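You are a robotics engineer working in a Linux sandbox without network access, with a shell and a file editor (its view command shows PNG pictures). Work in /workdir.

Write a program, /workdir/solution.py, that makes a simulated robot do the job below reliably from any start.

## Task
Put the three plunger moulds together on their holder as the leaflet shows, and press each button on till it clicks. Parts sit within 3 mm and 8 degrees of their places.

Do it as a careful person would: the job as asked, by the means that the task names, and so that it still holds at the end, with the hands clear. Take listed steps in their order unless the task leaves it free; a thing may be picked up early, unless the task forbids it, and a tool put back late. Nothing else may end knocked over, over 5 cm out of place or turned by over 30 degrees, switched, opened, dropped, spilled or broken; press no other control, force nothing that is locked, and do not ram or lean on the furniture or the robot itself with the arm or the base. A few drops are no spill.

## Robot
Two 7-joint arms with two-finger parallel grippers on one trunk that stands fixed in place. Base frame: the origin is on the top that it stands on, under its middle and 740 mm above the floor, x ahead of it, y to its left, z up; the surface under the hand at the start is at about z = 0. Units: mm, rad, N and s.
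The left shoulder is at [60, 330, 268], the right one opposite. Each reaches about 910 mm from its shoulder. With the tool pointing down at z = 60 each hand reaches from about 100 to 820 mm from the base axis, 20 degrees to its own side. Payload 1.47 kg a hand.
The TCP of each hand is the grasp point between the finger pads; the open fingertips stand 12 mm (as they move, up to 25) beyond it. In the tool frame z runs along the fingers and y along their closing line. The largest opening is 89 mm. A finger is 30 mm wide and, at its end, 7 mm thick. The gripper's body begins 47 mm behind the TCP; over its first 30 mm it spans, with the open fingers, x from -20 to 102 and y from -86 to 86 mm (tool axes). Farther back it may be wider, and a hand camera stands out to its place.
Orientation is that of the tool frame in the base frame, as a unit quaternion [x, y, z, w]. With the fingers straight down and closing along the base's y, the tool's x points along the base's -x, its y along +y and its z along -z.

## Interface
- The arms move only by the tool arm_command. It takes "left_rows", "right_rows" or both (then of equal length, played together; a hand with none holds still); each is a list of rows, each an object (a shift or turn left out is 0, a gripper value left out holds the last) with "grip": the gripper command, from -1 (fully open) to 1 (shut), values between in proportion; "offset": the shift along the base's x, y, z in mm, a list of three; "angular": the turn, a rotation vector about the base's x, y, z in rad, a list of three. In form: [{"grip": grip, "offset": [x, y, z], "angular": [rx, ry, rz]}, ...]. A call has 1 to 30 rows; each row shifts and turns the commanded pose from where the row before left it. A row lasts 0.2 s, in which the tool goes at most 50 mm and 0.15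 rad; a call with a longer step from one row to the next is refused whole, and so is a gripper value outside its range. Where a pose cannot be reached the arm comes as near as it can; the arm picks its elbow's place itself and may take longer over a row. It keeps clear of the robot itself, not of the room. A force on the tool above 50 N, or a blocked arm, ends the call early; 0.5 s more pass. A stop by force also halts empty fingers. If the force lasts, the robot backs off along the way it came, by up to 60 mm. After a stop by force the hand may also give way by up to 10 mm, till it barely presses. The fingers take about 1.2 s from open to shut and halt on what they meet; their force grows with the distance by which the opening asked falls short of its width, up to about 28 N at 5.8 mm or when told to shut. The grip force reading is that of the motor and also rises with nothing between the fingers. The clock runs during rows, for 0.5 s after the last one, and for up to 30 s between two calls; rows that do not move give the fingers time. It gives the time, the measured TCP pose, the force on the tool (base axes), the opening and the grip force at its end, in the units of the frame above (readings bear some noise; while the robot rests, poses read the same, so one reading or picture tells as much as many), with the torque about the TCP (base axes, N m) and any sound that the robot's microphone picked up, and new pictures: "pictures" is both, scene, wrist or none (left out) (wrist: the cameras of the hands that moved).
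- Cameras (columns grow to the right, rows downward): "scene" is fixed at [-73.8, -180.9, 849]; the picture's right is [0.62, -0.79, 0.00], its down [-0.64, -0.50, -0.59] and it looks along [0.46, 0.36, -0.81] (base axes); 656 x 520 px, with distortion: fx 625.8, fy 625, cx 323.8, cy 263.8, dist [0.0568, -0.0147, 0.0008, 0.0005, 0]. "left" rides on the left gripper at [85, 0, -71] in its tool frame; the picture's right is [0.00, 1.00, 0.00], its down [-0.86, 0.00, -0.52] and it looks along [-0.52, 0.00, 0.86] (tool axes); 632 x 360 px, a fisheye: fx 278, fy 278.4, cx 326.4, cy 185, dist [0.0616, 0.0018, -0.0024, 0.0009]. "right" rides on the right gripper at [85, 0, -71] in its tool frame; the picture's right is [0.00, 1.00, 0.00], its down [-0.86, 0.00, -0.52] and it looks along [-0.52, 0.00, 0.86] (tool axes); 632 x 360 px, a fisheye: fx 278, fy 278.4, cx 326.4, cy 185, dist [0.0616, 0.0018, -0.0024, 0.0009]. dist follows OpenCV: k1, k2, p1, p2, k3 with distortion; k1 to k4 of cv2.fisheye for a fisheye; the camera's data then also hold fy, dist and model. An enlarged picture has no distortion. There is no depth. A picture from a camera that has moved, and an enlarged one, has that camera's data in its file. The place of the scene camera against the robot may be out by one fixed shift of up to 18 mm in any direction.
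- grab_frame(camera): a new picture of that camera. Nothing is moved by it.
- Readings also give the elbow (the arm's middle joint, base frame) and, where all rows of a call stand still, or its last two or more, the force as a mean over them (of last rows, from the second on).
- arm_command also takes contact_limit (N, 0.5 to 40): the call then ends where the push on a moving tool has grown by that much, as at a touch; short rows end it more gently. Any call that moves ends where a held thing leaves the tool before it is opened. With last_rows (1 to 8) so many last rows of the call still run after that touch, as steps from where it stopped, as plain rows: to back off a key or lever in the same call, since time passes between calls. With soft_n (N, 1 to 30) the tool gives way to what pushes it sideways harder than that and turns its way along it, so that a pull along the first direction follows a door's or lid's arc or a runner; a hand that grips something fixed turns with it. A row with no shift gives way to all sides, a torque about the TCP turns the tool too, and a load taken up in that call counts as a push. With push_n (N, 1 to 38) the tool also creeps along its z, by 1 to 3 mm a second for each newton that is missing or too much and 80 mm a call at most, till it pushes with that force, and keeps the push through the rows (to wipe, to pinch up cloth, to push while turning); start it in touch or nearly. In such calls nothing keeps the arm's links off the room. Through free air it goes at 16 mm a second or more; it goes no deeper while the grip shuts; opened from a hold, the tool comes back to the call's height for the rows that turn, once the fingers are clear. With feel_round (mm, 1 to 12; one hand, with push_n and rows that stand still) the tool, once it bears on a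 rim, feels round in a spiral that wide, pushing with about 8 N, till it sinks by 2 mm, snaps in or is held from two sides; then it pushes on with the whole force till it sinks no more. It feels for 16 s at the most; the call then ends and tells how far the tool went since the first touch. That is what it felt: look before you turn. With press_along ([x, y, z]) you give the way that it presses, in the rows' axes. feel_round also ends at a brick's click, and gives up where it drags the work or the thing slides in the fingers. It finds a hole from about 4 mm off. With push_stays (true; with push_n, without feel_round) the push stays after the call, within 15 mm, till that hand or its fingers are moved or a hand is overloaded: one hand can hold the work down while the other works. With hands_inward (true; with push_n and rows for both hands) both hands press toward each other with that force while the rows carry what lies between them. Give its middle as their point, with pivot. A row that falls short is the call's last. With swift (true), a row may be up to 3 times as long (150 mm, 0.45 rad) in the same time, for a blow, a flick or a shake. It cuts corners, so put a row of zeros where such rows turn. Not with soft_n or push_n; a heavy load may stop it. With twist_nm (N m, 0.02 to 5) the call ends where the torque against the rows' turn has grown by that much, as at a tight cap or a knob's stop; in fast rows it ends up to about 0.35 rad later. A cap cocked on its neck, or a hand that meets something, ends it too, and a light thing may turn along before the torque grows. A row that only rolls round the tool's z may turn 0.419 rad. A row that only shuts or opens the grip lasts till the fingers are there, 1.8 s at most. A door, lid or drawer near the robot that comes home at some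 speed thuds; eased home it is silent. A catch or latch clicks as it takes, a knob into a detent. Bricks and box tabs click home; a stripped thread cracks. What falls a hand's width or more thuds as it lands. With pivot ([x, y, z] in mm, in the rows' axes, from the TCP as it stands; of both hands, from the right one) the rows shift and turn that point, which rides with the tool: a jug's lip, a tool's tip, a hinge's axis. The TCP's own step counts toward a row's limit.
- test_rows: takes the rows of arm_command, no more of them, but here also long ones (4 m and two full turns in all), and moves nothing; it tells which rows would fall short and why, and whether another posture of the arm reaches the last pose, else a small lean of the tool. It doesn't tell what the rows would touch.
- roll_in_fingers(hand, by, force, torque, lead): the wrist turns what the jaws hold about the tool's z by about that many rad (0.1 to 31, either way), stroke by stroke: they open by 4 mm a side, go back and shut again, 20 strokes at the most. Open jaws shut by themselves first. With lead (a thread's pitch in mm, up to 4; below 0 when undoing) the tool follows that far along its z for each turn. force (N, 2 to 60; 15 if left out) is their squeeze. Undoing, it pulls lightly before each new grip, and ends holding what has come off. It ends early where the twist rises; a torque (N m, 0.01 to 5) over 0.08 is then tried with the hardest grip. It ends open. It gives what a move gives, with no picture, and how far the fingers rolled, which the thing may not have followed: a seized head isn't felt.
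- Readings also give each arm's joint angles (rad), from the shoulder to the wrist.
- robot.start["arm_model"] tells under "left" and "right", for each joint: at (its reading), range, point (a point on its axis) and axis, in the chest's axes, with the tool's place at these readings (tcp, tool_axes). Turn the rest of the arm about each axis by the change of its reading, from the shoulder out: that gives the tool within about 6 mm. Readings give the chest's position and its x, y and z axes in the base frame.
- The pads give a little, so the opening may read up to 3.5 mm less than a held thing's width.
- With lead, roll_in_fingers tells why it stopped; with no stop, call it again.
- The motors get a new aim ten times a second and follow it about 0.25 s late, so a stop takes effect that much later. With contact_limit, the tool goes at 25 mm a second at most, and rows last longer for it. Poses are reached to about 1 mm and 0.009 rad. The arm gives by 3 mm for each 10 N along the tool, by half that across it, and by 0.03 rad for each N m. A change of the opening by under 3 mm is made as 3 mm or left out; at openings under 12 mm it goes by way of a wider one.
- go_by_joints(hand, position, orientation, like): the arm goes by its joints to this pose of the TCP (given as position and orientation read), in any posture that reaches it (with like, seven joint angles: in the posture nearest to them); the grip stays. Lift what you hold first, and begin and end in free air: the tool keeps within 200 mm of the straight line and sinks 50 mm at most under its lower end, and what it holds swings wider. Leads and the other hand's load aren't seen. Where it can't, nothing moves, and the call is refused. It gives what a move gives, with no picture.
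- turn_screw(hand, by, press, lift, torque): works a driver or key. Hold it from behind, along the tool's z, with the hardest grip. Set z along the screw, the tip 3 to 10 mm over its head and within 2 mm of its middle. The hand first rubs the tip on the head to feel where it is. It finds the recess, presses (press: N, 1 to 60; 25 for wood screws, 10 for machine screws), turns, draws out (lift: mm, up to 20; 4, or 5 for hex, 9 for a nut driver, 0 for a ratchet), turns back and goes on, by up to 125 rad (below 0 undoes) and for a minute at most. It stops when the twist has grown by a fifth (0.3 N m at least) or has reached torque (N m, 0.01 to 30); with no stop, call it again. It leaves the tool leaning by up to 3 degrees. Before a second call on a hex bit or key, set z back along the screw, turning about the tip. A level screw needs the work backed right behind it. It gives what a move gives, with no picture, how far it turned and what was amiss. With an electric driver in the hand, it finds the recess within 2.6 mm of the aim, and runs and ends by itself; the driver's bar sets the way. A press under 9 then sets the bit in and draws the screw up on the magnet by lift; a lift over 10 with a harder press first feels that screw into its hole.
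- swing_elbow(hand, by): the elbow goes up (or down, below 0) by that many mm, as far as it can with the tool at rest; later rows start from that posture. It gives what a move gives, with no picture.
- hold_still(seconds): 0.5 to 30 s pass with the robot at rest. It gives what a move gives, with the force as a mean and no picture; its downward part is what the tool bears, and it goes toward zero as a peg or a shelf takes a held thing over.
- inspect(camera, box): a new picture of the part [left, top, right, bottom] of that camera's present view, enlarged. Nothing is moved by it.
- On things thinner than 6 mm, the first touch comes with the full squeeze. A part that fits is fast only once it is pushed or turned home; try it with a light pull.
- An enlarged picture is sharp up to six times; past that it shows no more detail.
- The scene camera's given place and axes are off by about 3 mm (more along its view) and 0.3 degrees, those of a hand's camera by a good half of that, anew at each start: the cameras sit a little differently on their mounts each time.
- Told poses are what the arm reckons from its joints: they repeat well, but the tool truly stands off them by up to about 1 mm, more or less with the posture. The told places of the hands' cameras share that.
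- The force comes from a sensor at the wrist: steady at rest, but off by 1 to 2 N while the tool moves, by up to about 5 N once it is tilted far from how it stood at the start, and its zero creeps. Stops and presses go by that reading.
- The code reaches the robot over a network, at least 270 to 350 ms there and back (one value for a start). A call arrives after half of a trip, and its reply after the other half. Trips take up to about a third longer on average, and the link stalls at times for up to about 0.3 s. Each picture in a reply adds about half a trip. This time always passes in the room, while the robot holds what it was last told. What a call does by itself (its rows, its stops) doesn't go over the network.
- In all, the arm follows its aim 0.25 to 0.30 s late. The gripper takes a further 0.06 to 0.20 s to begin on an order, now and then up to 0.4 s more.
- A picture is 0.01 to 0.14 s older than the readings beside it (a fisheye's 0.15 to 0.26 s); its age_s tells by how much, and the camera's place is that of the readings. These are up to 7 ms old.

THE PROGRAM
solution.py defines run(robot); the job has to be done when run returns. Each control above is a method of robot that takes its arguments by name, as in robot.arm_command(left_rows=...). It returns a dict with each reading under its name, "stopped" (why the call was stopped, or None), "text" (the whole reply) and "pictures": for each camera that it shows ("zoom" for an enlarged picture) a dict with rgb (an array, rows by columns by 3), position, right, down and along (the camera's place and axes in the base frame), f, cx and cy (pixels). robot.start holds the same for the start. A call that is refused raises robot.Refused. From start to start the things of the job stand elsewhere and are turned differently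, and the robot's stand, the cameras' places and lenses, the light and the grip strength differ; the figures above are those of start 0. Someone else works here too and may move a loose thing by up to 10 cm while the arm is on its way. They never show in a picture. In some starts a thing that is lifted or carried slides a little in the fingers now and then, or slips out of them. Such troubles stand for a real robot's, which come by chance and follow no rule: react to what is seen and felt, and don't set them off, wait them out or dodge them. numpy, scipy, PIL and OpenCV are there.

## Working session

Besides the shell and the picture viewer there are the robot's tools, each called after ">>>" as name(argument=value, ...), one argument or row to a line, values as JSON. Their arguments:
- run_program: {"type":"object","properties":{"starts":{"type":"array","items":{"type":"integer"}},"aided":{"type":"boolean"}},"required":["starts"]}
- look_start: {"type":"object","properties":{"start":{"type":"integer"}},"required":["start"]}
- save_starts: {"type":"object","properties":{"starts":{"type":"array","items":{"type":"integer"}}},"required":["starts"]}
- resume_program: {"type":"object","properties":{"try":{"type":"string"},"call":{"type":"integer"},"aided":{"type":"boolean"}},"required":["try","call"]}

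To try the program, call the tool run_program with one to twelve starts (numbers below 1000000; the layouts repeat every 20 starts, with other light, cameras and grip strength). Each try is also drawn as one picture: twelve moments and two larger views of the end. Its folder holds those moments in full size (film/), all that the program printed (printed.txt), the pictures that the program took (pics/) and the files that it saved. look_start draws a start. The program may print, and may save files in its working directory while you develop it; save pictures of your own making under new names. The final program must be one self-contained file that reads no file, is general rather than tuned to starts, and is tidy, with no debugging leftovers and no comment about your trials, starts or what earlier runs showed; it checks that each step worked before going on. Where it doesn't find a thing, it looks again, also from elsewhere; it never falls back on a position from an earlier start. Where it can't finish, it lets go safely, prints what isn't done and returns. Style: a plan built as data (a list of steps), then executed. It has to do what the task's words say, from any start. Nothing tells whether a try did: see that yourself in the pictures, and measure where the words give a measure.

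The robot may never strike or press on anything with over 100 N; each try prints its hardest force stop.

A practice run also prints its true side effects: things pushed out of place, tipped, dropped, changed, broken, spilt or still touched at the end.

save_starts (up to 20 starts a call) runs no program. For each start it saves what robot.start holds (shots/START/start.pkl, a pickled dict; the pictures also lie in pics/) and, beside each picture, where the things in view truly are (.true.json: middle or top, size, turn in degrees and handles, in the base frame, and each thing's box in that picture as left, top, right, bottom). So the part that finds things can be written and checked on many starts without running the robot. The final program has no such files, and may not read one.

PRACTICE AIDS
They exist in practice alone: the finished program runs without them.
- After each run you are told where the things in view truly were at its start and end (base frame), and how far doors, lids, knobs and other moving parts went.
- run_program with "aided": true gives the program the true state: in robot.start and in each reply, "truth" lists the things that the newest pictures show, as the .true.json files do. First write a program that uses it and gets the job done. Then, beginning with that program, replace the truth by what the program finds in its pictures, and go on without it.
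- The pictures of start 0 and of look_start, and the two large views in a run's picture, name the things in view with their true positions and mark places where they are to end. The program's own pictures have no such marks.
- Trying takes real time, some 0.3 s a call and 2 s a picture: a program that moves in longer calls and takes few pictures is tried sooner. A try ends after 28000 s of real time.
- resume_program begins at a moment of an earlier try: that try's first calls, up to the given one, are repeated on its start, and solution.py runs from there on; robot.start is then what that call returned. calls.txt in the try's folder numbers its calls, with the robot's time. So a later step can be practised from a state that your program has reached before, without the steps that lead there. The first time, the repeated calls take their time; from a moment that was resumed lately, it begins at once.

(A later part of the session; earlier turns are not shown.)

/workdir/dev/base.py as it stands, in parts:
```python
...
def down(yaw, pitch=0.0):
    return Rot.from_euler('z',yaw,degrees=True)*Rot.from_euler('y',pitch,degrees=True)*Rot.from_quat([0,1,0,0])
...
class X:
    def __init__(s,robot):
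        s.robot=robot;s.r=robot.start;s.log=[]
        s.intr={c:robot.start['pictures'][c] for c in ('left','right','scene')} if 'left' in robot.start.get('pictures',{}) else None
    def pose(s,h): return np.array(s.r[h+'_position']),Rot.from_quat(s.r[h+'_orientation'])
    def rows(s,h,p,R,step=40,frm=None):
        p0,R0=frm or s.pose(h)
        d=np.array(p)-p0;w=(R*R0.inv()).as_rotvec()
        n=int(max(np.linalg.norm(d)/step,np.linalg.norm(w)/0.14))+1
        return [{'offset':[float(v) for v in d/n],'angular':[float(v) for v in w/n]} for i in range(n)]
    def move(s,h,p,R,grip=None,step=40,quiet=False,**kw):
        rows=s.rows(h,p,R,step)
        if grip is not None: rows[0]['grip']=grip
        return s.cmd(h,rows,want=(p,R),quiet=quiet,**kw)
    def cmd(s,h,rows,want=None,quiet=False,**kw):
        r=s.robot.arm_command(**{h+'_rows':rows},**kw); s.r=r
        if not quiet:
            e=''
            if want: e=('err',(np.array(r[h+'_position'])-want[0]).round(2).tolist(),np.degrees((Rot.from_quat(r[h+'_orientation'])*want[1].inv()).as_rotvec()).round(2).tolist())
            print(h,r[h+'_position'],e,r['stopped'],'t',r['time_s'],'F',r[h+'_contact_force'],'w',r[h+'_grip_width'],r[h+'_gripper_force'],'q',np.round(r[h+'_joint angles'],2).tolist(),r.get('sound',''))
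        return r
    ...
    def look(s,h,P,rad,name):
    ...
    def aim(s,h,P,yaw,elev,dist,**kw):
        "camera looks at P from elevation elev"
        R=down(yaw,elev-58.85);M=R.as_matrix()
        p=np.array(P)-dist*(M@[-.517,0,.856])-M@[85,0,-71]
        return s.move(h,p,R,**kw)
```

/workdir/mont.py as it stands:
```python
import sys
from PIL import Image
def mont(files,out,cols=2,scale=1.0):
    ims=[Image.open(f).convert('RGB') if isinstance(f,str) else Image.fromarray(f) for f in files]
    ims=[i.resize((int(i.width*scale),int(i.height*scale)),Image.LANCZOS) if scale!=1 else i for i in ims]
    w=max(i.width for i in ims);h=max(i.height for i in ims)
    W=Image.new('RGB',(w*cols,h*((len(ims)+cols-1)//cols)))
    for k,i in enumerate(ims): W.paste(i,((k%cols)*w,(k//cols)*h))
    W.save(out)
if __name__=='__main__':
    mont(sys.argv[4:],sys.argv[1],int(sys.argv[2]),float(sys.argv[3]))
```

```bash
cd /workdir; cut -c1-130 runs/004_start0/printed.txt | head -90; cd runs/004_start0; python3 ../../mont.py ../../pics/a.png 4 0.55 rs_-10.png ss_-10.png hs_-10.png sp_-10.png rc_-10.png sc_-10.png hc_-10.png b_-10.png seatR_-90.png seatS_-90.png seatH_-90.png holder_-90.png
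```

```text
left [250.5, 619.8, 330.0] ('err', [0.5, -0.2, 0.0], [0.11, 0.0, 0.0]) None t 2.7 F [-0.4, 0.1, -0.1] w 88.8 0.0 q [-0.97, -0.45, 
right [400.5, 100.0, 199.6] ('err', [0.5, 0.0, -0.4], [-0.15, -0.06, -0.03]) None t 4.8 F [0.5, 0.2, 0.0] w 88.8 0.1 q [0.56, 0.3,
right [339.6, 140.0, 120.0] ('err', [-0.4, 0.0, 0.0], [0.0, -0.16, -0.0]) None t 6.8 F [0.3, -0.4, -0.3] w 88.8 0.1 q [0.76, 0.39,
right [339.2, 140.0, 120.8] ('err', [-0.8, 0.0, 0.8], [0.0, -0.16, 0.16]) None t 7.8 F [0.3, 0.1, -0.2] w 88.8 0.0 q [0.76, 0.39, 
right [341.0, 139.3, 119.3] ('err', [1.0, -0.7, -0.7], [0.32, 0.16, -0.16]) None t 8.9 F [0.5, 0.1, 0.2] w 88.8 0.0 q [0.75, 0.39,
right [339.6, 140.8, 120.5] ('err', [-0.4, 0.8, 0.5], [0.24, 0.08, -0.08]) None t 9.9 F [0.3, 0.2, -0.1] w 88.8 0.0 q [0.76, 0.39,
cmd [0.3 0.  0. ] is [ 0.1 -0.1 -0.1] diff [-0.2 -0.1 -0.1] [ 0.24  0.08 -0.08] 11.0
cmd [0.6 0.  0. ] is [ 0.1 -0.1  0. ] diff [-0.5 -0.1  0. ] [ 0.24  0.08 -0.08] 12.1
cmd [0.9 0.  0. ] is [1.2 0.6 0. ] diff [0.3 0.6 0. ] [ 0.24  0.08 -0.08] 13.1
cmd [1.2 0.  0. ] is [ 1.1  0.6 -0.1] diff [-0.1  0.6 -0.1] [ 0.24  0.08 -0.08] 14.2
cmd [1.5 0.  0. ] is [ 1.2 -0.2 -0.3] diff [-0.3 -0.2 -0.3] [ 0.24  0.08 -0.  ] 15.3
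cmd [1.8 0.  0. ] is [ 1.5 -0.4 -0.2] diff [-0.3 -0.4 -0.2] [ 0.24  0.08 -0.08] 16.4
cmd [2.1 0.  0. ] is [2.3 0.3 0. ] diff [0.2 0.3 0. ] [ 0.24  0.08 -0.08] 17.5
cmd [2.4 0.  0. ] is [ 2.3  0.2 -0.1] diff [-0.1  0.2 -0.1] [ 0.24  0.08 -0.08] 18.5
cmd [2.7 0.  0. ] is [ 2.3  0.2 -0.1] diff [-0.4  0.2 -0.1] [ 0.24  0.08 -0.08] 19.6
cmd [3. 0. 0.] is [ 2.2  0.2 -0.1] diff [-0.8  0.2 -0.1] [ 0.24  0.08 -0.08] 20.6
cmd [2.7 0.  0. ] is [ 2.3  0.2 -0.1] diff [-0.4  0.2 -0.1] [ 0.24  0.08 -0.08] 21.6
cmd [2.4 0.  0. ] is [2.3 0.2 0. ] diff [-0.1  0.2  0. ] [ 0.24  0.08 -0.08] 22.6
cmd [2.1 0.  0. ] is [2.2 0.2 0. ] diff [0.1 0.2 0. ] [ 0.24  0.08 -0.08] 23.7
cmd [1.8 0.  0. ] is [ 2.3  0.2 -0.1] diff [ 0.5  0.2 -0.1] [ 0.24  0.08 -0.08] 24.7
cmd [1.5 0.  0. ] is [ 1.4 -0.3 -0.2] diff [-0.1 -0.3 -0.2] [ 0.24  0.08 -0.08] 25.7
cmd [1.2 0.  0. ] is [ 1.5 -0.3 -0.2] diff [ 0.3 -0.3 -0.2] [ 0.24  0.08 -0.08] 26.8
cmd [0.9 0.  0. ] is [ 0.8  0.5 -0.2] diff [-0.1  0.5 -0.2] [ 0.24  0.08 -0.08] 27.8
cmd [0.6 0.  0. ] is [ 0.9  0.4 -0.2] diff [ 0.3  0.4 -0.2] [ 0.24  0.08 -0.08] 28.9
cmd [0.3 0.  0. ] is [ 0.  -0.2 -0.2] diff [-0.3 -0.2 -0.2] [ 0.24  0.08 -0.08] 29.9
cmd [-0.  0.  0.] is [ 0.  -0.2 -0.1] diff [ 0.  -0.2 -0.1] [ 0.24  0.08 -0.08] 30.9
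cmd [-0.   0.3  0. ] is [ 0.  -0.2 -0.1] diff [ 0.  -0.5 -0.1] [ 0.24  0.08 -0.08] 32.0
cmd [-0.   0.6  0. ] is [-0.6  0.9 -0.2] diff [-0.6  0.3 -0.2] [ 0.24  0.08 -0.08] 33.0
cmd [-0.   0.9  0. ] is [ 0.3  1.5 -0.2] diff [ 0.3  0.6 -0.2] [ 0.24  0.08 -0.08] 34.0
cmd [-0.   1.2  0. ] is [ 0.2  1.4 -0.2] diff [ 0.2  0.2 -0.2] [ 0.24  0.08 -0.08] 35.1
cmd [-0.   1.5  0. ] is [ 0.3  1.4 -0.2] diff [ 0.3 -0.1 -0.2] [ 0.24  0.08 -0.08] 36.1
cmd [-0.   1.8  0. ] is [ 0.2  1.4 -0.2] diff [ 0.2 -0.4 -0.2] [ 0.24  0.08 -0.08] 37.1
cmd [-0.   2.1  0. ] is [-0.3  2.3 -0.5] diff [-0.3  0.2 -0.5] [ 0.24  0.08 -0.08] 38.1
cmd [-0.   2.4  0. ] is [-0.3  2.2 -0.5] diff [-0.3 -0.2 -0.5] [ 0.24  0.08 -0.08] 39.2
cmd [-0.   2.7  0. ] is [ 0.7  2.9 -0.5] diff [ 0.7  0.2 -0.5] [ 0.24  0.08 -0.08] 40.3
cmd [-0.  3.  0.] is [ 0.6  2.9 -0.5] diff [ 0.6 -0.1 -0.5] [ 0.24  0.08 -0.08] 41.3
cmd [-0.   2.7  0. ] is [ 0.6  2.9 -0.5] diff [ 0.6  0.2 -0.5] [ 0.24  0.08 -0.08] 42.3
cmd [-0.   2.4  0. ] is [ 0.6  2.9 -0.5] diff [ 0.6  0.5 -0.5] [ 0.24  0.08 -0.08] 43.4
cmd [-0.   2.1  0. ] is [-0.3  2.1 -0.6] diff [-0.3 -0.  -0.6] [ 0.24  0.08 -0.08] 44.5
cmd [-0.   1.8  0. ] is [-0.2  2.2 -0.5] diff [-0.2  0.4 -0.5] [ 0.24  0.08 -0.08] 45.5
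cmd [-0.   1.5  0. ] is [ 0.4  1.4 -0.5] diff [ 0.4 -0.1 -0.5] [ 0.24  0.08 -0.08] 46.6
cmd [-0.   1.2  0. ] is [ 0.3  1.5 -0.4] diff [ 0.3  0.3 -0.4] [ 0.24  0.08 -0.08] 47.6
cmd [-0.   0.9  0. ] is [ 0.3  1.5 -0.5] diff [ 0.3  0.6 -0.5] [ 0.24  0.08 -0.08] 48.6
cmd [-0.   0.6  0. ] is [ 0.3  1.5 -0.4] diff [ 0.3  0.9 -0.4] [ 0.24  0.08 -0.08] 49.6
cmd [-0.   0.3  0. ] is [ 0.1 -0.2 -0.5] diff [ 0.1 -0.5 -0.5] [ 0.24  0.08 -0.08] 50.7
cmd [-0. -0.  0.] is [ 0.1 -0.1 -0.5] diff [ 0.1 -0.1 -0.5] [ 0.24  0.08 -0.08] 51.7
cmd [-0.  -0.   0.3] is [ 0.1 -0.1 -0.5] diff [ 0.1 -0.1 -0.8] [ 0.24  0.08 -0.08] 52.8
cmd [-0.  -0.   0.6] is [0.1 0.  0.7] diff [0.1 0.  0.1] [ 0.24  0.08 -0.08] 53.8
cmd [-0.  -0.   0.9] is [0.1 0.  0.6] diff [ 0.1  0.  -0.3] [ 0.24  0.08 -0.08] 54.9
cmd [-0.  -0.   1.2] is [0.1 0.  0.6] diff [ 0.1  0.  -0.6] [ 0.24  0.08 -0.08] 55.9
cmd [-0.  -0.   1.5] is [ 0.  -0.1  1.3] diff [ 0.  -0.1 -0.2] [ 0.24  0.08 -0.08] 57.0
cmd [-0.  -0.   1.8] is [-0.1 -0.1  1.2] diff [-0.1 -0.1 -0.6] [ 0.24  0.08 -0.08] 58.0
cmd [-0.  -0.   2.1] is [-0.1 -0.1  1.2] diff [-0.1 -0.1 -0.9] [ 0.24  0.08 -0.08] 59.0
cmd [-0.  -0.   2.4] is [-0.1  0.1  2.5] diff [-0.1  0.1  0.1] [ 0.24  0.08 -0.08] 60.0
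cmd [-0.  -0.   2.7] is [-0.1  0.1  2.4] diff [-0.1  0.1 -0.3] [ 0.24  0.08 -0.08] 61.0
cmd [-0. -0.  3.] is [-0.1  0.1  2.4] diff [-0.1  0.1 -0.6] [ 0.24  0.08 -0.08] 62.1
cmd [-0.  -0.   2.7] is [-0.1  0.1  2.4] diff [-0.1  0.1 -0.3] [ 0.24  0.08 -0.08] 63.1
cmd [-0.  -0.   2.4] is [-0.1  0.1  2.4] diff [-0.1  0.1  0. ] [ 0.24  0.08 -0.08] 64.1
cmd [-0.  -0.   2.1] is [-0.1  0.1  2.4] diff [-0.1  0.1  0.3] [ 0.24  0.08 -0.08] 65.2
cmd [-0.  -0.   1.8] is [-0.2  0.1  1.4] diff [-0.2  0.1 -0.4] [ 0.24  0.08 -0.08] 66.3
cmd [-0.  -0.   1.5] is [-0.2  0.1  1.5] diff [-0.2  0.1  0. ] [ 0.24  0.08 -0.08] 67.3
cmd [-0.  -0.   1.2] is [-0.2  0.1  1.5] diff [-0.2  0.1  0.3] [ 0.24  0.08 -0.08] 68.4
cmd [-0.  -0.   0.9] is [-0.1 -0.1  0.2] diff [-0.1 -0.1 -0.7] [ 0.24  0.08 -0.08] 69.5
cmd [-0.  -0.   0.6] is [-0.1 -0.1  0.3] diff [-0.1 -0.1 -0.3] [ 0.24  0.08 -0.08] 70.6
cmd [-0.  -0.   0.3] is [-0.1 -0.1  0.2] diff [-0.1 -0.1 -0.1] [ 0.24  0.08 -0.08] 71.6
cmd [-0. -0. -0.] is [-0.1 -0.1  0.2] diff [-0.1 -0.1  0.2] [ 0.24  0.08 -0.08] 72.7
out and back
cmd [-0. -0. -0.] is [-0.2 -0.2 -0.2] diff [-0.2 -0.2 -0.2] [ 0.24  0.08 -0.08] 74.1
cmd [-0. -0. -0.] is [-0.2 -0.4 -0.2] diff [-0.2 -0.4 -0.2] [ 0.24  0.08 -0.08] 75.5
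cmd [-0. -0. -0.] is [ 0.1 -0.1  0.1] diff [ 0.1 -0.1  0.1] [ 0.24  0.08 -0.08] 77.0
cmd [-0. -0. -0.] is [-0.3 -0.1 -0.1] diff [-0.3 -0.1 -0.1] [ 0.24  0.08 -0.08] 78.4
cmd [-0. -0. -0.] is [-0.2 -0.1 -0.3] diff [-0.2 -0.1 -0.3] [ 0.24  0.08 -0.08] 79.9
cmd [-0. -0. -0.] is [-0.1 -0.2 -0.1] diff [-0.1 -0.2 -0.1] [ 0.24  0.08 -0.08] 81.3
cmd [-0. -0. -0.] is [-0.1 -0.1 -0.1] diff [-0.1 -0.1 -0.1] [ 0.24  0.08 -0.08] 82.8
cmd [-0. -0. -0.] is [ 0.3  0.2 -0.2] diff [ 0.3  0.2 -0.2] [ 0.24  0.08 -0.08] 84.2
slow down
cmd [-0. -0. -0.] is [ 0.4  0.  -0.5] diff [ 0.4  0.  -0.5] [ 0.24  0.08 -0.08] 87.4
cmd [-0. -0. -0.] is [ 0.2 -0.3 -0.4] diff [ 0.2 -0.3 -0.4] [ 0.24  0.08 -0.08] 90.7
cmd [-0. -0. -0.] is [ 0.2  0.  -0.4] diff [ 0.2  0.  -0.4] [ 0.24  0.08 -0.08] 93.9
cmd [-0. -0. -0.] is [ 0.2  0.1 -0.2] diff [ 0.2  0.1 -0.2] [ 0.24  0.08 -0.08] 97.2
descend
cmd [-0. -0. -2.] is [ 0.2  0.3 -2.6] diff [ 0.2  0.3 -0.6] [ 0.24  0.08 -0.08] 98.2
cmd [-0. -0. -4.] is [ 0.2  0.1 -4.5] diff [ 0.2  0.1 -0.5] [ 0.24  0.08 -0.08] 99.2
cmd [-0. -0. -6.] is [ 0.3  0.2 -6.4] diff [ 0.3  0.2 -0.4] [ 0.24  0.08 -0.08] 100.3
cmd [-0. -0. -8.] is [ 0.2  0.3 -8.5] diff [ 0.2  0.3 -0.5] [ 0.24  0.08 -0.08] 101.3
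cmd [ -0.  -0. -10.] is [  0.2   0.3 -10.4] diff [ 0.2  0.3 -0.4] [ 0.24  0.08 -0.08] 102.3
cmd [ -0.  -0. -12.] is [  0.4  -0.1 -12.5] diff [ 0.4 -0.1 -0.5] [ 0.24  0.08 -0.08] 103.4
cmd [ -0.  -0. -14.] is [  0.5   0.2 -14.3] diff [ 0.5  0.2 -0.3] [ 0.24  0.08 -0.08] 104.5
cmd [ -0.  -0. -16.] is [  0.4   0.2 -16.7] diff [ 0.4  0.2 -0.7] [ 0.24  0.08 -0.08] 105.5
cmd [ -0.  -0. -18.] is [ -0.2  -0.3 -18.5] diff [-0.2 -0.3 -0.5] [ 0.24  0.08 -0.08] 106.5
```

View /workdir/pics/a.png

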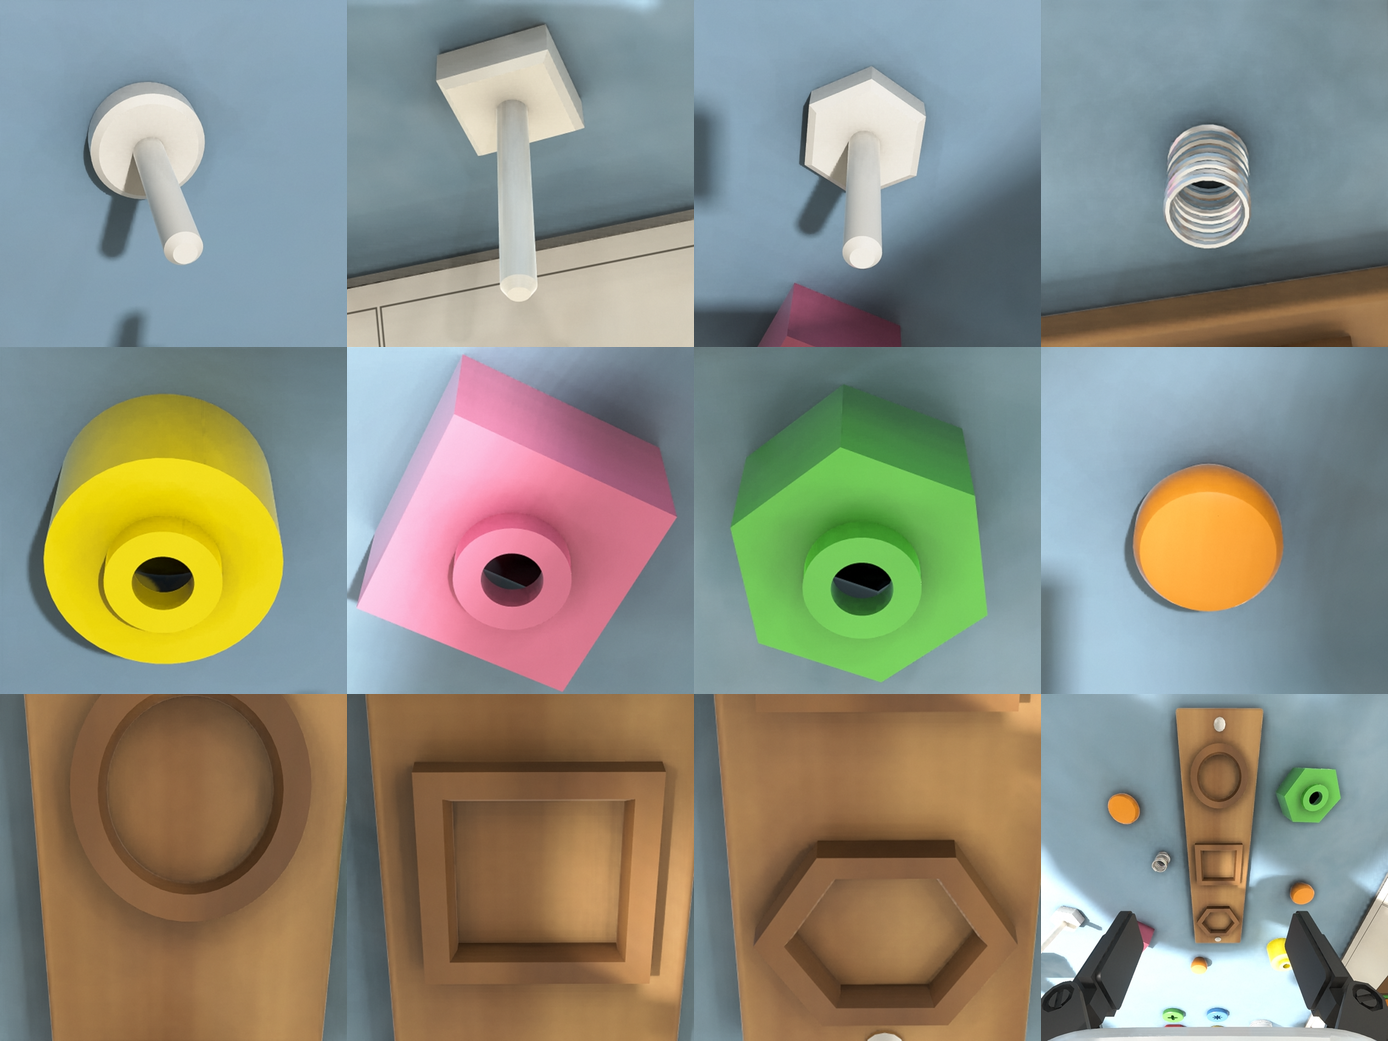

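```bash
cd /workdir; python3 - <<'E'
s=open('dev/base.py').read()
s=s.replace("s.robot=robot;s.r=robot.start;s.log=[]","s.robot=robot;s.r=robot.start;s.log=[];s.c={h:s.pose(h) for h in ('left','right')}")
s=s.replace("p0,R0=frm or s.pose(h)","p0,R0=frm or s.c[h]")
s=s.replace("""        if not quiet:
""","""        p,R=s.c[h]
        for w in rows: p=p+np.array(w.get('offset',[0,0,0.]));R=Rot.from_rotvec(w.get('angular',[0,0,0]))*R
        s.c[h]=(p,R)
        if r['stopped'] or np.linalg.norm(p-s.pose(h)[0])>8 or kw.get('push_n'): s.c[h]=s.pose(h)
        if not quiet:
""")
s+='''
    def grip(s,h,w): return s.cmd(h,[{'grip':float(np.clip(1-2*w/88.8,-1,1))}])
def tip(w): return np.sqrt(55**2-(w/2-9)**2)-29.9
'''
open('dev/base.py','w').write(s)
E
cat > dev/e3.py <<'E'
def run(robot):
    x=X(robot)
    h='right'
    x.move('left',[330,450,300],down(-90))
    x.move(h,[400,100,220],down(-45))
    S=np.array([330,100,260.])
    # name, xy, yaw, width, tip height
    T=[('rs',[340,365],-90,8,38),('hs',[159,63],-90,8,38),('hc',[413,204],-92,37,10),('sc',[234,36],-127,37,10),('rc',[431,3],-90,36,10),('b',[435,103],-90,24,4),('sp',[287,143],0,14,8)]
    for n,xy,yaw,w,zt in T:
        print('=====',n)
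        g=1-2*(w+16)/88.8
        x.move(h,[*xy,140],down(yaw),grip=g)
        z=zt+tip(w)
        x.move(h,[*xy,z],down(yaw),step=15)
        x.look(h,[*xy,10],45,f'{n}_pre')
        r=x.grip(h,0)
        if n=='rs': print(r['text'])
        x.look(h,[*xy,10],45,f'{n}_held0')
        x.move(h,[*xy,140],down(yaw),step=20)
        x.move(h,S,down(-90))
        hh=64 if n in('rs','hs') else 30 if 'c' in n else 18
        C=S-[0,0,z-hh/2]
        x.look(h,C,45,f'{n}_held')
        x.aim('left',C,-90,0,170)
        x.look('left',C,max(hh*.65,24),f'{n}_side')
        if n in('rs','hc'): x.look('left',S,110,f'{n}_grip')
        R=Rot.from_euler('x',65,degrees=True)*down(-90)
        x.move(h,S-[0,45,20],R)
        C=S-[0,45,20]+R.apply([0,0,z-5])
        x.aim('left',C,-90,-15,170)
        x.look('left',C,28,f'{n}_under')
        x.move('left',[330,330,300],down(-90))
        x.move(h,S,down(-90))
        x.move(h,[*xy,140],down(yaw))
        x.move(h,[*xy,z+.5],down(yaw),step=15)
        x.grip(h,w+16)
        x.move(h,[*xy,140],down(yaw),step=20)
E
cat dev/base.py dev/e3.py > solution.py
```

```text
(no output)
```

>>> run_program(
  starts=[0],
  aided=true,
)

```text
start 0: the program ran to its end; ended at 245 s after 137 calls; force stops 0; side effects: none; picture: runs/005_start0/film.png
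truly, at the start (base frame, mm): round stamp middle [340.0, 365.0, 32.0], turned -35.0 degrees; round mould cup middle [431.0, 3.0, 15.0], turned 162.0 degrees; mould spring middle [70.0, 226.0, 10.0], turned -170.0 degrees; square stamp middle [460.0, 303.0, 32.0], turned -176.0 degrees; square mould cup middle [234.0, 36.0, 15.0], turned -37.0 degrees; mould spring middle [287.0, 143.0, 10.0], turned -127.0 degrees; hexagon stamp middle [159.0, 63.0, 32.0], turned 14.0 degrees; hexagon mould cup middle [413.0, 204.0, 15.0], turned 88.0 degrees; mould spring middle [69.0, 86.0, 10.0], turned 9.0 degrees; mould button middle [435.0, 103.0, 8.0], turned -148.0 degrees; mould button middle [263.0, 193.0, 8.0], turned -82.0 degrees; mould button middle [316.0, -27.0, 8.0], turned -133.0 degrees; leaflet middle [622.0, 140.0, 133.0], turned -90.0 degrees; press barrel middle [433.0, -240.0, 44.0], turned -90.0 degrees; press die middle [343.0, -190.0, 4.0], turned -90.0 degrees; press die middle [343.0, -265.0, 4.0], turned -90.0 degrees
truly, at the end (base frame, mm): round stamp middle [340.0, 365.0, 32.0], turned -35.0 degrees; round mould cup middle [391.0, 11.0, 15.0], turned 153.0 degrees; mould spring middle [70.0, 226.0, 10.0], turned -170.0 degrees; square stamp middle [460.0, 303.0, 32.0], turned -176.0 degrees; square mould cup middle [233.0, 36.0, 15.0], turned -37.0 degrees; mould spring middle [287.0, 142.0, 10.0], turned -126.0 degrees; hexagon stamp middle [158.0, 63.0, 32.0], turned 14.0 degrees; hexagon mould cup middle [412.0, 204.0, 15.0], turned 88.0 degrees; mould spring middle [69.0, 86.0, 10.0], turned 9.0 degrees; mould button middle [434.0, 103.0, 8.0], turned -147.0 degrees; mould button middle [263.0, 193.0, 8.0], turned -82.0 degrees; mould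 button middle [316.0, -27.0, 8.0], turned -133.0 degrees; leaflet middle [622.0, 140.0, 133.0], turned -90.0 degrees; press die middle [258.0, -190.0, 4.0], turned -90.0 degrees; press die middle [343.0, -190.0, 4.0], turned -90.0 degrees; press barrel middle [433.0, -240.0, 44.0], turned -90.0 degrees
9.9]  None t 204.3 F [0.7, 0.2, 0.1] w 39.6 0.1 q [0.64, 0.62, 0.25, 1.8, -0.21, 0.75, -0.58] 
right [435.0, 102.7, 140.2] ('err', [0.0, -0.3, 0.2], [-0.16, -0.0, -0.0]) None t 206.5 F [0.4, 0.3, 0.2] w 39.6 0.1 q [0.6, 0.44, 0.3, 1.73, -0.15, 0.99, -0.61] 
===== sp
right [287.8, 141.9, 139.6] ('err', [0.8, -1.1, -0.4], [-0.11, -0.34, 0.11]) None t 210.5 F [0.2, -0.1, 0.5] w 30.4 0.0 q [0.54, 0.34, 0.64, 1.95, -0.26, 0.93, -1.84] 
right [287.0, 142.4, 32.2] ('err', [0.0, -0.6, -0.86], [-0.23, -0.34, 0.11]) None t 213.0 F [0.6, 0.2, 0.4] w 30.4 0.0 q [0.64, 0.54, 0.51, 2.01, -0.41, 0.7, -1.74] 
right [288.1, 141.7, 32.6]  None t 215.4 F [0.4, -0.1, 0.0] w 13.6 28.1 q [0.63, 0.53, 0.52, 2.01, -0.4, 0.69, -1.75] 
right [288.1, 141.6, 139.4] ('err', [1.1, -1.4, -0.6], [0.34, 0.0, 0.0]) None t 218.1 F [0.3, 0.1, 0.2] w 13.6 27.7 q [0.54, 0.33, 0.63, 1.96, -0.24, 0.92, -1.85] 
right [330.7, 98.8, 259.8] ('err', [0.7, -1.2, -0.2], [-0.16, -0.0, 0.16]) None t 221.3 F [0.6, 0.0, 0.4] w 13.6 28.3 q [0.56, 0.12, 0.47, 1.82, -0.06, 1.22, -0.52] 
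left [330.1, 163.8, 273.0] ('err', [0.1, -1.47, 0.99], [-0.66, 0.3, 0.2]) None t 224.5 F [-0.3, -0.1, 0.2] w 88.8 0.0 q [-0.04, -0.63, -0.07, 2.73, 1.02, 1.37, 1.08] 
right [331.1, 53.4, 238.8] ('err', [1.1, -1.6, -1.2], [-0.07, -0.11, 0.02]) None t 227.9 F [0.3, 0.4, 2.0] w 13.6 27.8 q [0.65, -0.26, 0.05, 2.59, 1.72, 0.78, -2.22] 
left [330.0, 152.2, 247.0] ('err', [0.0, -0.62, 0.91], [-0.64, -0.13, 0.1]) None t 229.1 F [-0.4, 0.1, 0.3] w 88.8 0.0 q [0.0, -0.44, -0.19, 2.8, 1.2, 1.44, 0.78] 
left [330.0, 329.0, 300.8] ('err', [0.0, -1.0, 0.8], [-0.81, -0.32, 0.16]) None t 232.7 F [-0.2, -0.1, 0.3] w 88.8 0.1 q [-0.29, -0.75, 0.2, 2.45, 0.15, 1.43, 1.41] 
right [331.5, 98.7, 258.9] ('err', [1.5, -1.3, -1.1], [-0.16, -0.0, -0.16]) None t 235.5 F [0.6, 0.4, 0.1] w 13.6 28.1 q [0.56, 0.12, 0.48, 1.82, -0.06, 1.22, -0.52] 
right [287.2, 142.3, 139.3] ('err', [0.2, -0.7, -0.7], [0.23, -0.23, -0.11]) None t 238.8 F [0.6, 0.2, 0.2] w 13.6 27.7 q [0.53, 0.34, 0.64, 1.96, -0.25, 0.92, -1.84] 
right [287.8, 141.7, 32.5] ('err', [0.8, -1.3, -1.06], [0.23, -0.23, -0.23]) None t 241.3 F [0.7, 0.2, 0.1] w 13.6 28.0 q [0.63, 0.53, 0.51, 2.02, -0.4, 0.69, -1.74] 
right [288.2, 141.7, 32.7]  None t 242.7 F [0.8, 0.3, 0.2] w 29.9 0.0 q [0.63, 0.53, 0.51, 2.01, -0.4, 0.69, -1.74] 
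right [287.7, 141.6, 139.4] ('err', [0.7, -1.4, -0.6], [0.23, -0.23, -0.23]) None t 244.7 F [0.5, 0.0, 0.2] w 29.9 0.1 q [0.55, 0.33, 0.62, 1.96, -0.24, 0.92, -1.85]
```

```bash
cd /workdir; grep -v ' w 88.8' runs/005_start0/printed.txt | cut -c1-170 | head -24; grep -E '=====|^right \[[^(]*$' runs/005_start0/printed.txt | cut -c1-100; cd runs/005_start0; python3 ../../mont.py ../../pics/a.png 4 0.55 rs_side.png hs_side.png hc_side.png sc_side.png b_side.png sp_side.png rs_under.png hs_under.png hc_under.png sc_under.png b_under.png sp_under.png; python3 ../../mont.py ../../pics/b.png 4 0.55 rs_held.png hs_held.png hc_held.png sc_held.png b_held.png sp_held.png rs_grip.png hc_grip.png
```

```text
===== rs
right [349.6, 319.3, 152.9] ('err', [9.6, -45.7, 12.9], [-0.08, 0.08, 7.7]) None t 7.5 F [0.6, -0.1, 0.1] w 23.9 0.0 q [1.11, 1.18, 0.2, 0.42, -0.18, 1.55, -0.52] 
right [347.5, 321.7, 145.5] ('err', [7.5, -43.3, 82.63], [0.08, 0.08, 7.29]) None t 8.6 F [0.6, 0.8, -0.7] w 23.9 0.0 q [1.12, 1.23, 0.19, 0.34, -0.18, 1.57, -0.51] 
right [348.0, 321.8, 146.4]  None t 10.9 F [0.5, 0.2, 0.1] w 0.0 22.3 q [1.12, 1.23, 0.19, 0.35, -0.18, 1.57, -0.51] 
time_s: 10.9
left_position: [330.0, 449.8, 300.0]
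left_orientation: [0.708, 0.707, -0.001, 0.001]
left_contact_force: [-0.3, 0.0, 0.0]
left_mean force: [-0.26, -0.09, -0.03]
left_torque: [0.01, -0.03, -0.02]
left_grip_width: 88.8
left_gripper_force: 0.0
left_joint angles: [-0.452, -0.634, 0.024, 2.393, 0.017, 1.384, 1.133]
left_elbow: [-58.0, 272.2, 535.0]
right_position: [348.0, 321.8, 146.4]
right_orientation: [0.661, 0.75, 0.0, -0.001]
right_contact_force: [0.5, 0.2, 0.1]
right_mean force: [0.39, 0.23, 0.23]
right_torque: [-0.03, 0.07, 0.0]
right_grip_width: 0.0
right_gripper_force: 22.3
right_joint angles: [1.122, 1.232, 0.19, 0.346, -0.178, 1.569, -0.511]
right_elbow: [178.1, -61.0, 317.1]
right joints allow a turn about the tool's z of: [3.665, -2.618]
===== rs
right [348.0, 321.8, 146.4]  None t 10.9 F [0.5, 0.2, 0.1] w 0.0 22.3 q [1.12, 1.23, 0.19, 0.35, -0.
right [334.7, 233.1, 198.8]  None t 35.1 F [0.4, 0.2, -0.2] w 23.9 0.0 q [0.96, 0.57, 0.23, 1.35, -0
===== hs
right [158.7, 63.4, 63.2]  None t 42.8 F [0.3, 0.2, 0.3] w 8.1 27.4 q [0.96, 0.1, 0.36, 2.48, -0.06,
right [158.5, 63.2, 63.1]  None t 67.4 F [0.3, 0.3, 0.1] w 23.9 0.0 q [0.95, 0.09, 0.37, 2.48, -0.06
===== hc
right [413.6, 203.9, 34.6]  None t 76.9 F [0.3, 0.0, 0.4] w 42.8 27.3 q [0.86, 0.82, 0.17, 1.43, -0.
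right [413.1, 203.6, 35.0]  None t 103.7 F [0.3, 0.5, 0.1] w 53.1 0.0 q [0.85, 0.81, 0.18, 1.43, -0.
===== sc
right [234.2, 35.7, 33.8]  None t 113.8 F [0.5, 0.2, 0.2] w 37.3 27.6 q [0.91, 0.17, 0.2, 2.49, -0.0
right [234.1, 36.0, 34.1]  None t 138.4 F [0.3, 0.2, 0.0] w 53.1 0.0 q [0.9, 0.18, 0.22, 2.49, -0.08
===== rc
right [431.4, 3.1, 33.1]  None t 147.3 F [0.0, 0.6, 0.3] w 36.8 28.2 q [0.71, 0.4, 0.02, 2.13, -0.01
right [437.7, 4.5, 49.5]  None t 171.2 F [0.6, 0.4, 0.1] w 52.0 0.0 q [0.5, 0.38, 0.22, 2.12, -0.15,
===== b
right [434.7, 102.4, 28.7]  None t 179.2 F [0.4, 0.8, 0.1] w 23.7 27.6 q [0.63, 0.62, 0.26, 1.8, -0.
right [435.1, 102.2, 29.9]  None t 204.3 F [0.7, 0.2, 0.1] w 39.6 0.1 q [0.64, 0.62, 0.25, 1.8, -0.2
===== sp
right [288.1, 141.7, 32.6]  None t 215.4 F [0.4, -0.1, 0.0] w 13.6 28.1 q [0.63, 0.53, 0.52, 2.01, -
right [288.2, 141.7, 32.7]  None t 242.7 F [0.8, 0.3, 0.2] w 29.9 0.0 q [0.63, 0.53, 0.51, 2.01, -0.
```

View /workdir/pics/a.png

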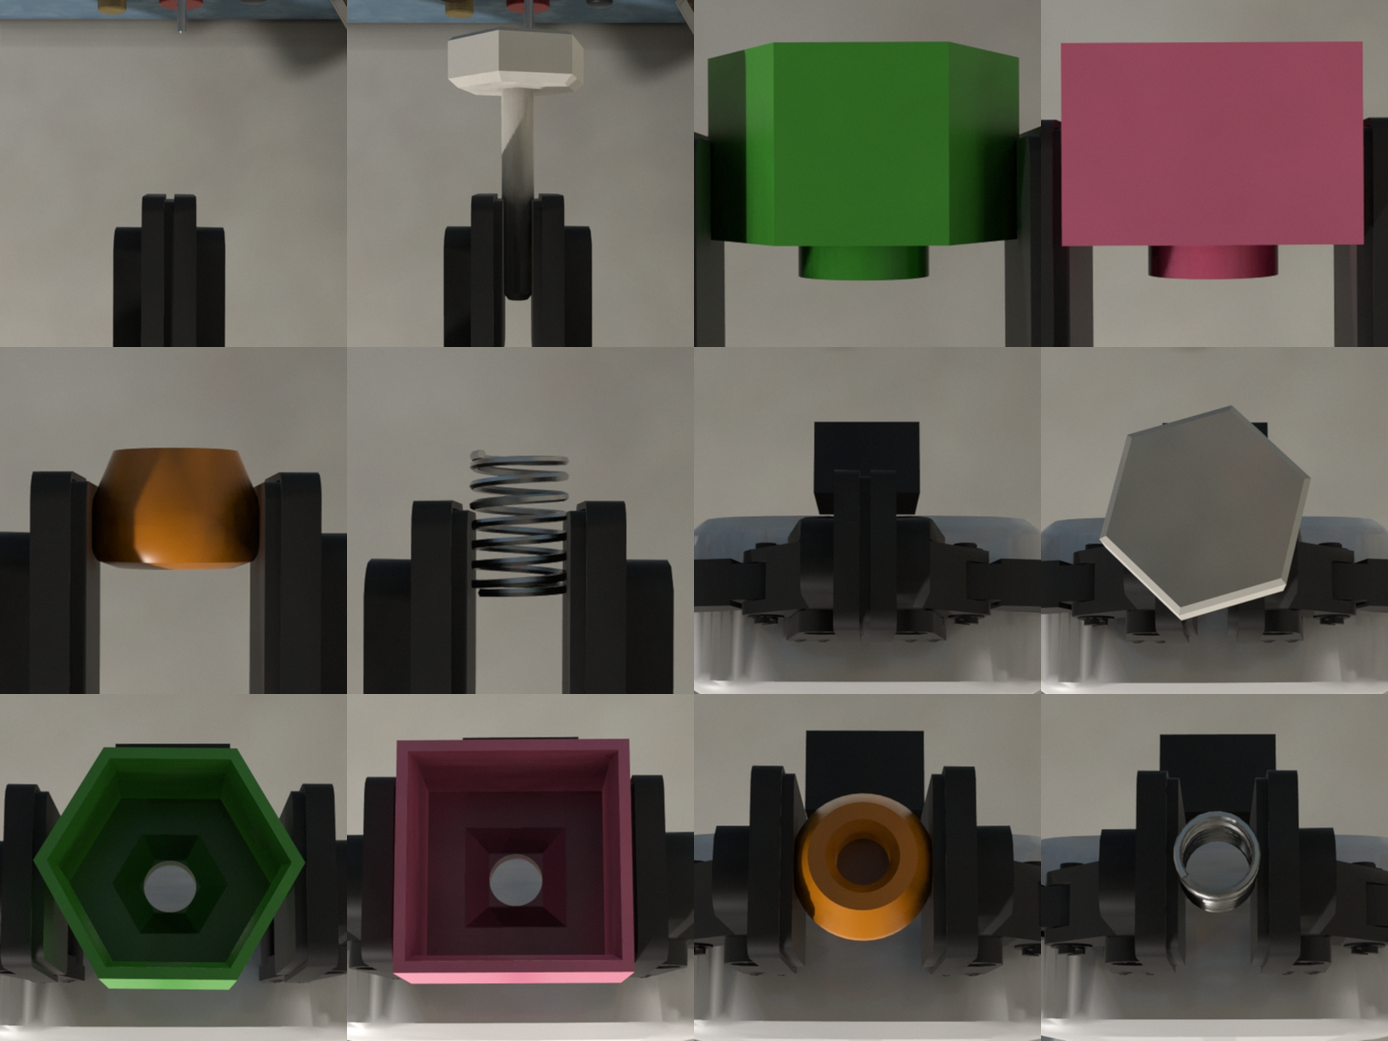

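View /workdir/pics/b.png

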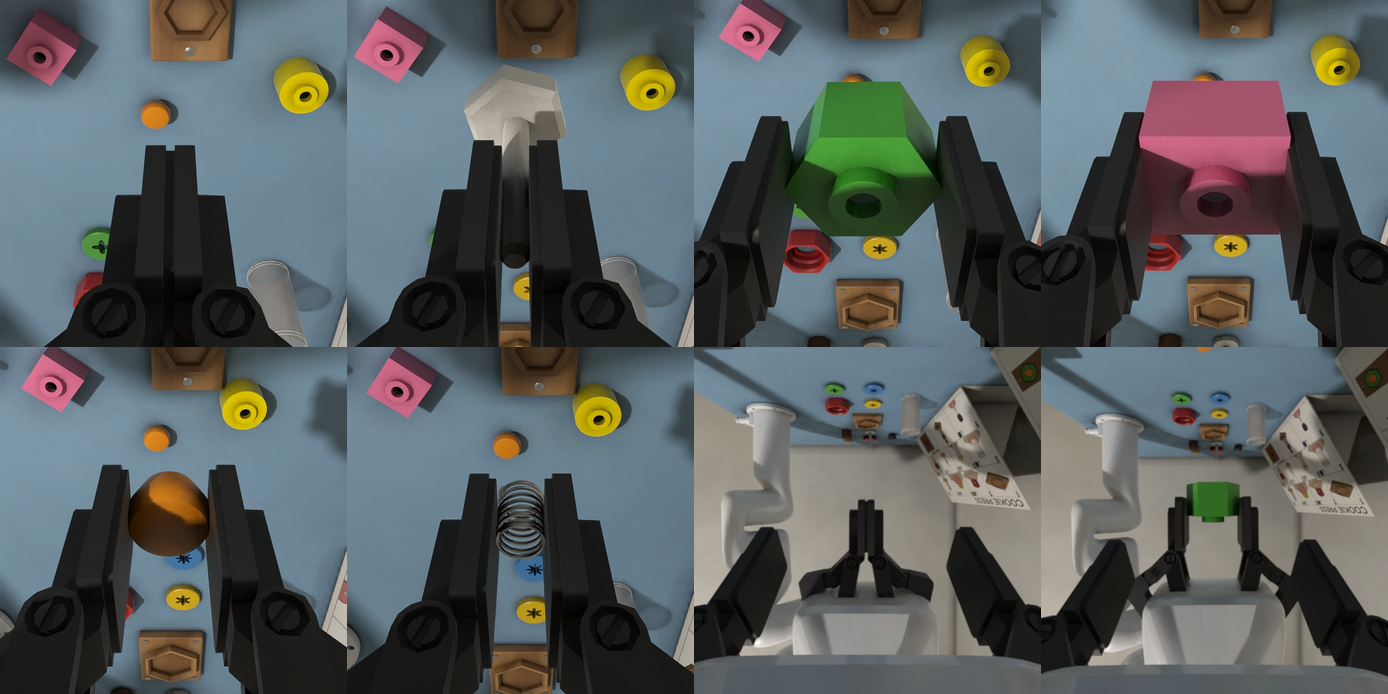

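```bash
cd /workdir; sed -n '/===== rc/,/===== b/p' runs/005_start0/printed.txt | cut -c1-230; cd runs/005_start0;python3 ../../mont.py ../../pics/a.png 4 0.5 rc_held0.png rc_held.png rc_side.png rc_under.png
```

```text
===== rc
right [431.7, 2.3, 138.9] ('err', [0.7, -0.7, -1.1], [-0.24, 0.41, -0.32]) None t 142.6 F [0.3, 0.1, -0.1] w 53.1 0.0 q [0.72, 0.2, 0.0, 2.06, 0.0, 0.89, -0.84] 
right [431.4, 3.1, 33.0] ('err', [0.4, 0.1, -1.36], [-0.0, 0.16, -0.32]) None t 145.0 F [0.4, 0.4, -0.1] w 53.1 0.0 q [0.71, 0.4, 0.02, 2.13, -0.01, 0.61, -0.83] 
right [431.4, 3.1, 33.1]  None t 147.3 F [0.0, 0.6, 0.3] w 36.8 28.2 q [0.71, 0.4, 0.02, 2.13, -0.01, 0.61, -0.83] 
right [431.0, 3.0, 139.1] ('err', [0.0, 0.0, -0.9], [-0.0, 0.16, -0.32]) None t 150.0 F [0.1, 0.4, -0.4] w 36.8 0.1 q [0.7, 0.2, 0.03, 2.06, -0.01, 0.88, -0.83] 
right [426.5, 6.9, 145.2] ('err', [96.5, -93.1, -114.8], [0.0, 0.0, -0.32]) stopped in row 1 (right hand): the held thing left the tool; the commanded pose is now the measured one t 151.0 F [0.2, 0.2, 0.2] w 0.0 22.9 q [0.71, 0.19
refused rc_held [0, 100, -178, 349] -178 is not a number from 0 to 632
left [329.7, 164.7, 278.7] ('err', [-0.3, -0.57, 1.98], [-0.41, 0.11, 0.03]) None t 153.7 F [-0.2, 0.4, -0.1] w 88.8 0.0 q [-0.06, -0.64, -0.06, 2.72, 1.02, 1.39, 1.09] 
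right [330.2, 54.6, 239.7] ('err', [0.2, -0.4, -0.3], [0.25, -0.12, -0.27]) None t 157.2 F [-0.1, 0.5, 1.6] w 0.0 22.4 q [0.76, -0.26, -0.04, 2.59, 1.72, 0.75, -2.23] 
left [329.7, 152.6, 247.1] ('err', [-0.3, -1.39, 1.56], [-0.75, 0.11, 0.02]) None t 158.4 F [-0.2, -0.1, -0.1] w 88.8 0.1 q [-0.02, -0.43, -0.18, 2.79, 1.2, 1.45, 0.78] 
left [329.5, 329.8, 301.4] ('err', [-0.5, -0.2, 1.4], [-0.89, -0.4, 0.4]) None t 161.9 F [-0.1, 0.5, -0.1] w 88.8 0.1 q [-0.3, -0.76, 0.2, 2.45, 0.16, 1.44, 1.4] 
right [330.9, 99.7, 259.7] ('err', [0.9, -0.3, -0.3], [-0.16, -0.0, -0.32]) None t 164.6 F [0.4, 0.2, -0.2] w 0.0 22.4 q [0.66, 0.12, 0.37, 1.82, -0.05, 1.22, -0.52] 
right [430.9, 3.0, 139.2] ('err', [-0.1, 0.0, -0.8], [-0.08, 0.08, -0.08]) None t 166.4 F [0.2, 0.5, -0.2] w 0.0 22.5 q [0.49, 0.21, 0.25, 2.06, -0.07, 0.89, -0.79] 
right [437.6, 4.9, 49.7] ('err', [6.6, 1.9, 14.84], [0.24, -0.73, -0.16]) None t 168.8 F [-0.8, -5.2, 25.5] w 0.0 22.3 q [0.51, 0.39, 0.22, 2.11, -0.15, 0.64, -0.74] 
right [437.7, 4.5, 49.5]  None t 171.2 F [0.6, 0.4, 0.1] w 52.0 0.0 q [0.5, 0.38, 0.22, 2.12, -0.15, 0.64, -0.74] 
right [424.6, 1.2, 125.4] ('err', [-6.4, -1.8, -14.6], [-0.16, 0.81, 0.16]) None t 173.0 F [0.4, -0.1, -0.1] w 52.0 0.0 q [0.47, 0.22, 0.27, 2.09, -0.07, 0.86, -0.79] 
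===== bTraceback (most recent call last):
  File "/workdir/runs/005_start0/../../mont.py", line 11, in <module>
    mont(sys.argv[4:],sys.argv[1],int(sys.argv[2]),float(sys.argv[3]))
    ~~~~^^^^^^^^^^^^^^^^^^^^^^^^^^^^^^^^^^^^^^^^^^^^^^^^^^^^^^^^^^^^^^
  File "/workdir/runs/005_start0/../../mont.py", line 4, in mont
    ims=[Image.open(f).convert('RGB') if isinstance(f,str) else Image.fromarray(f) for f in files]
         ~~~~~~~~~~^^^
    fp = builtins.open(filename, "rb")
FileNotFoundError: [Errno 2] No such file or directory: 'rc_held.png'
```

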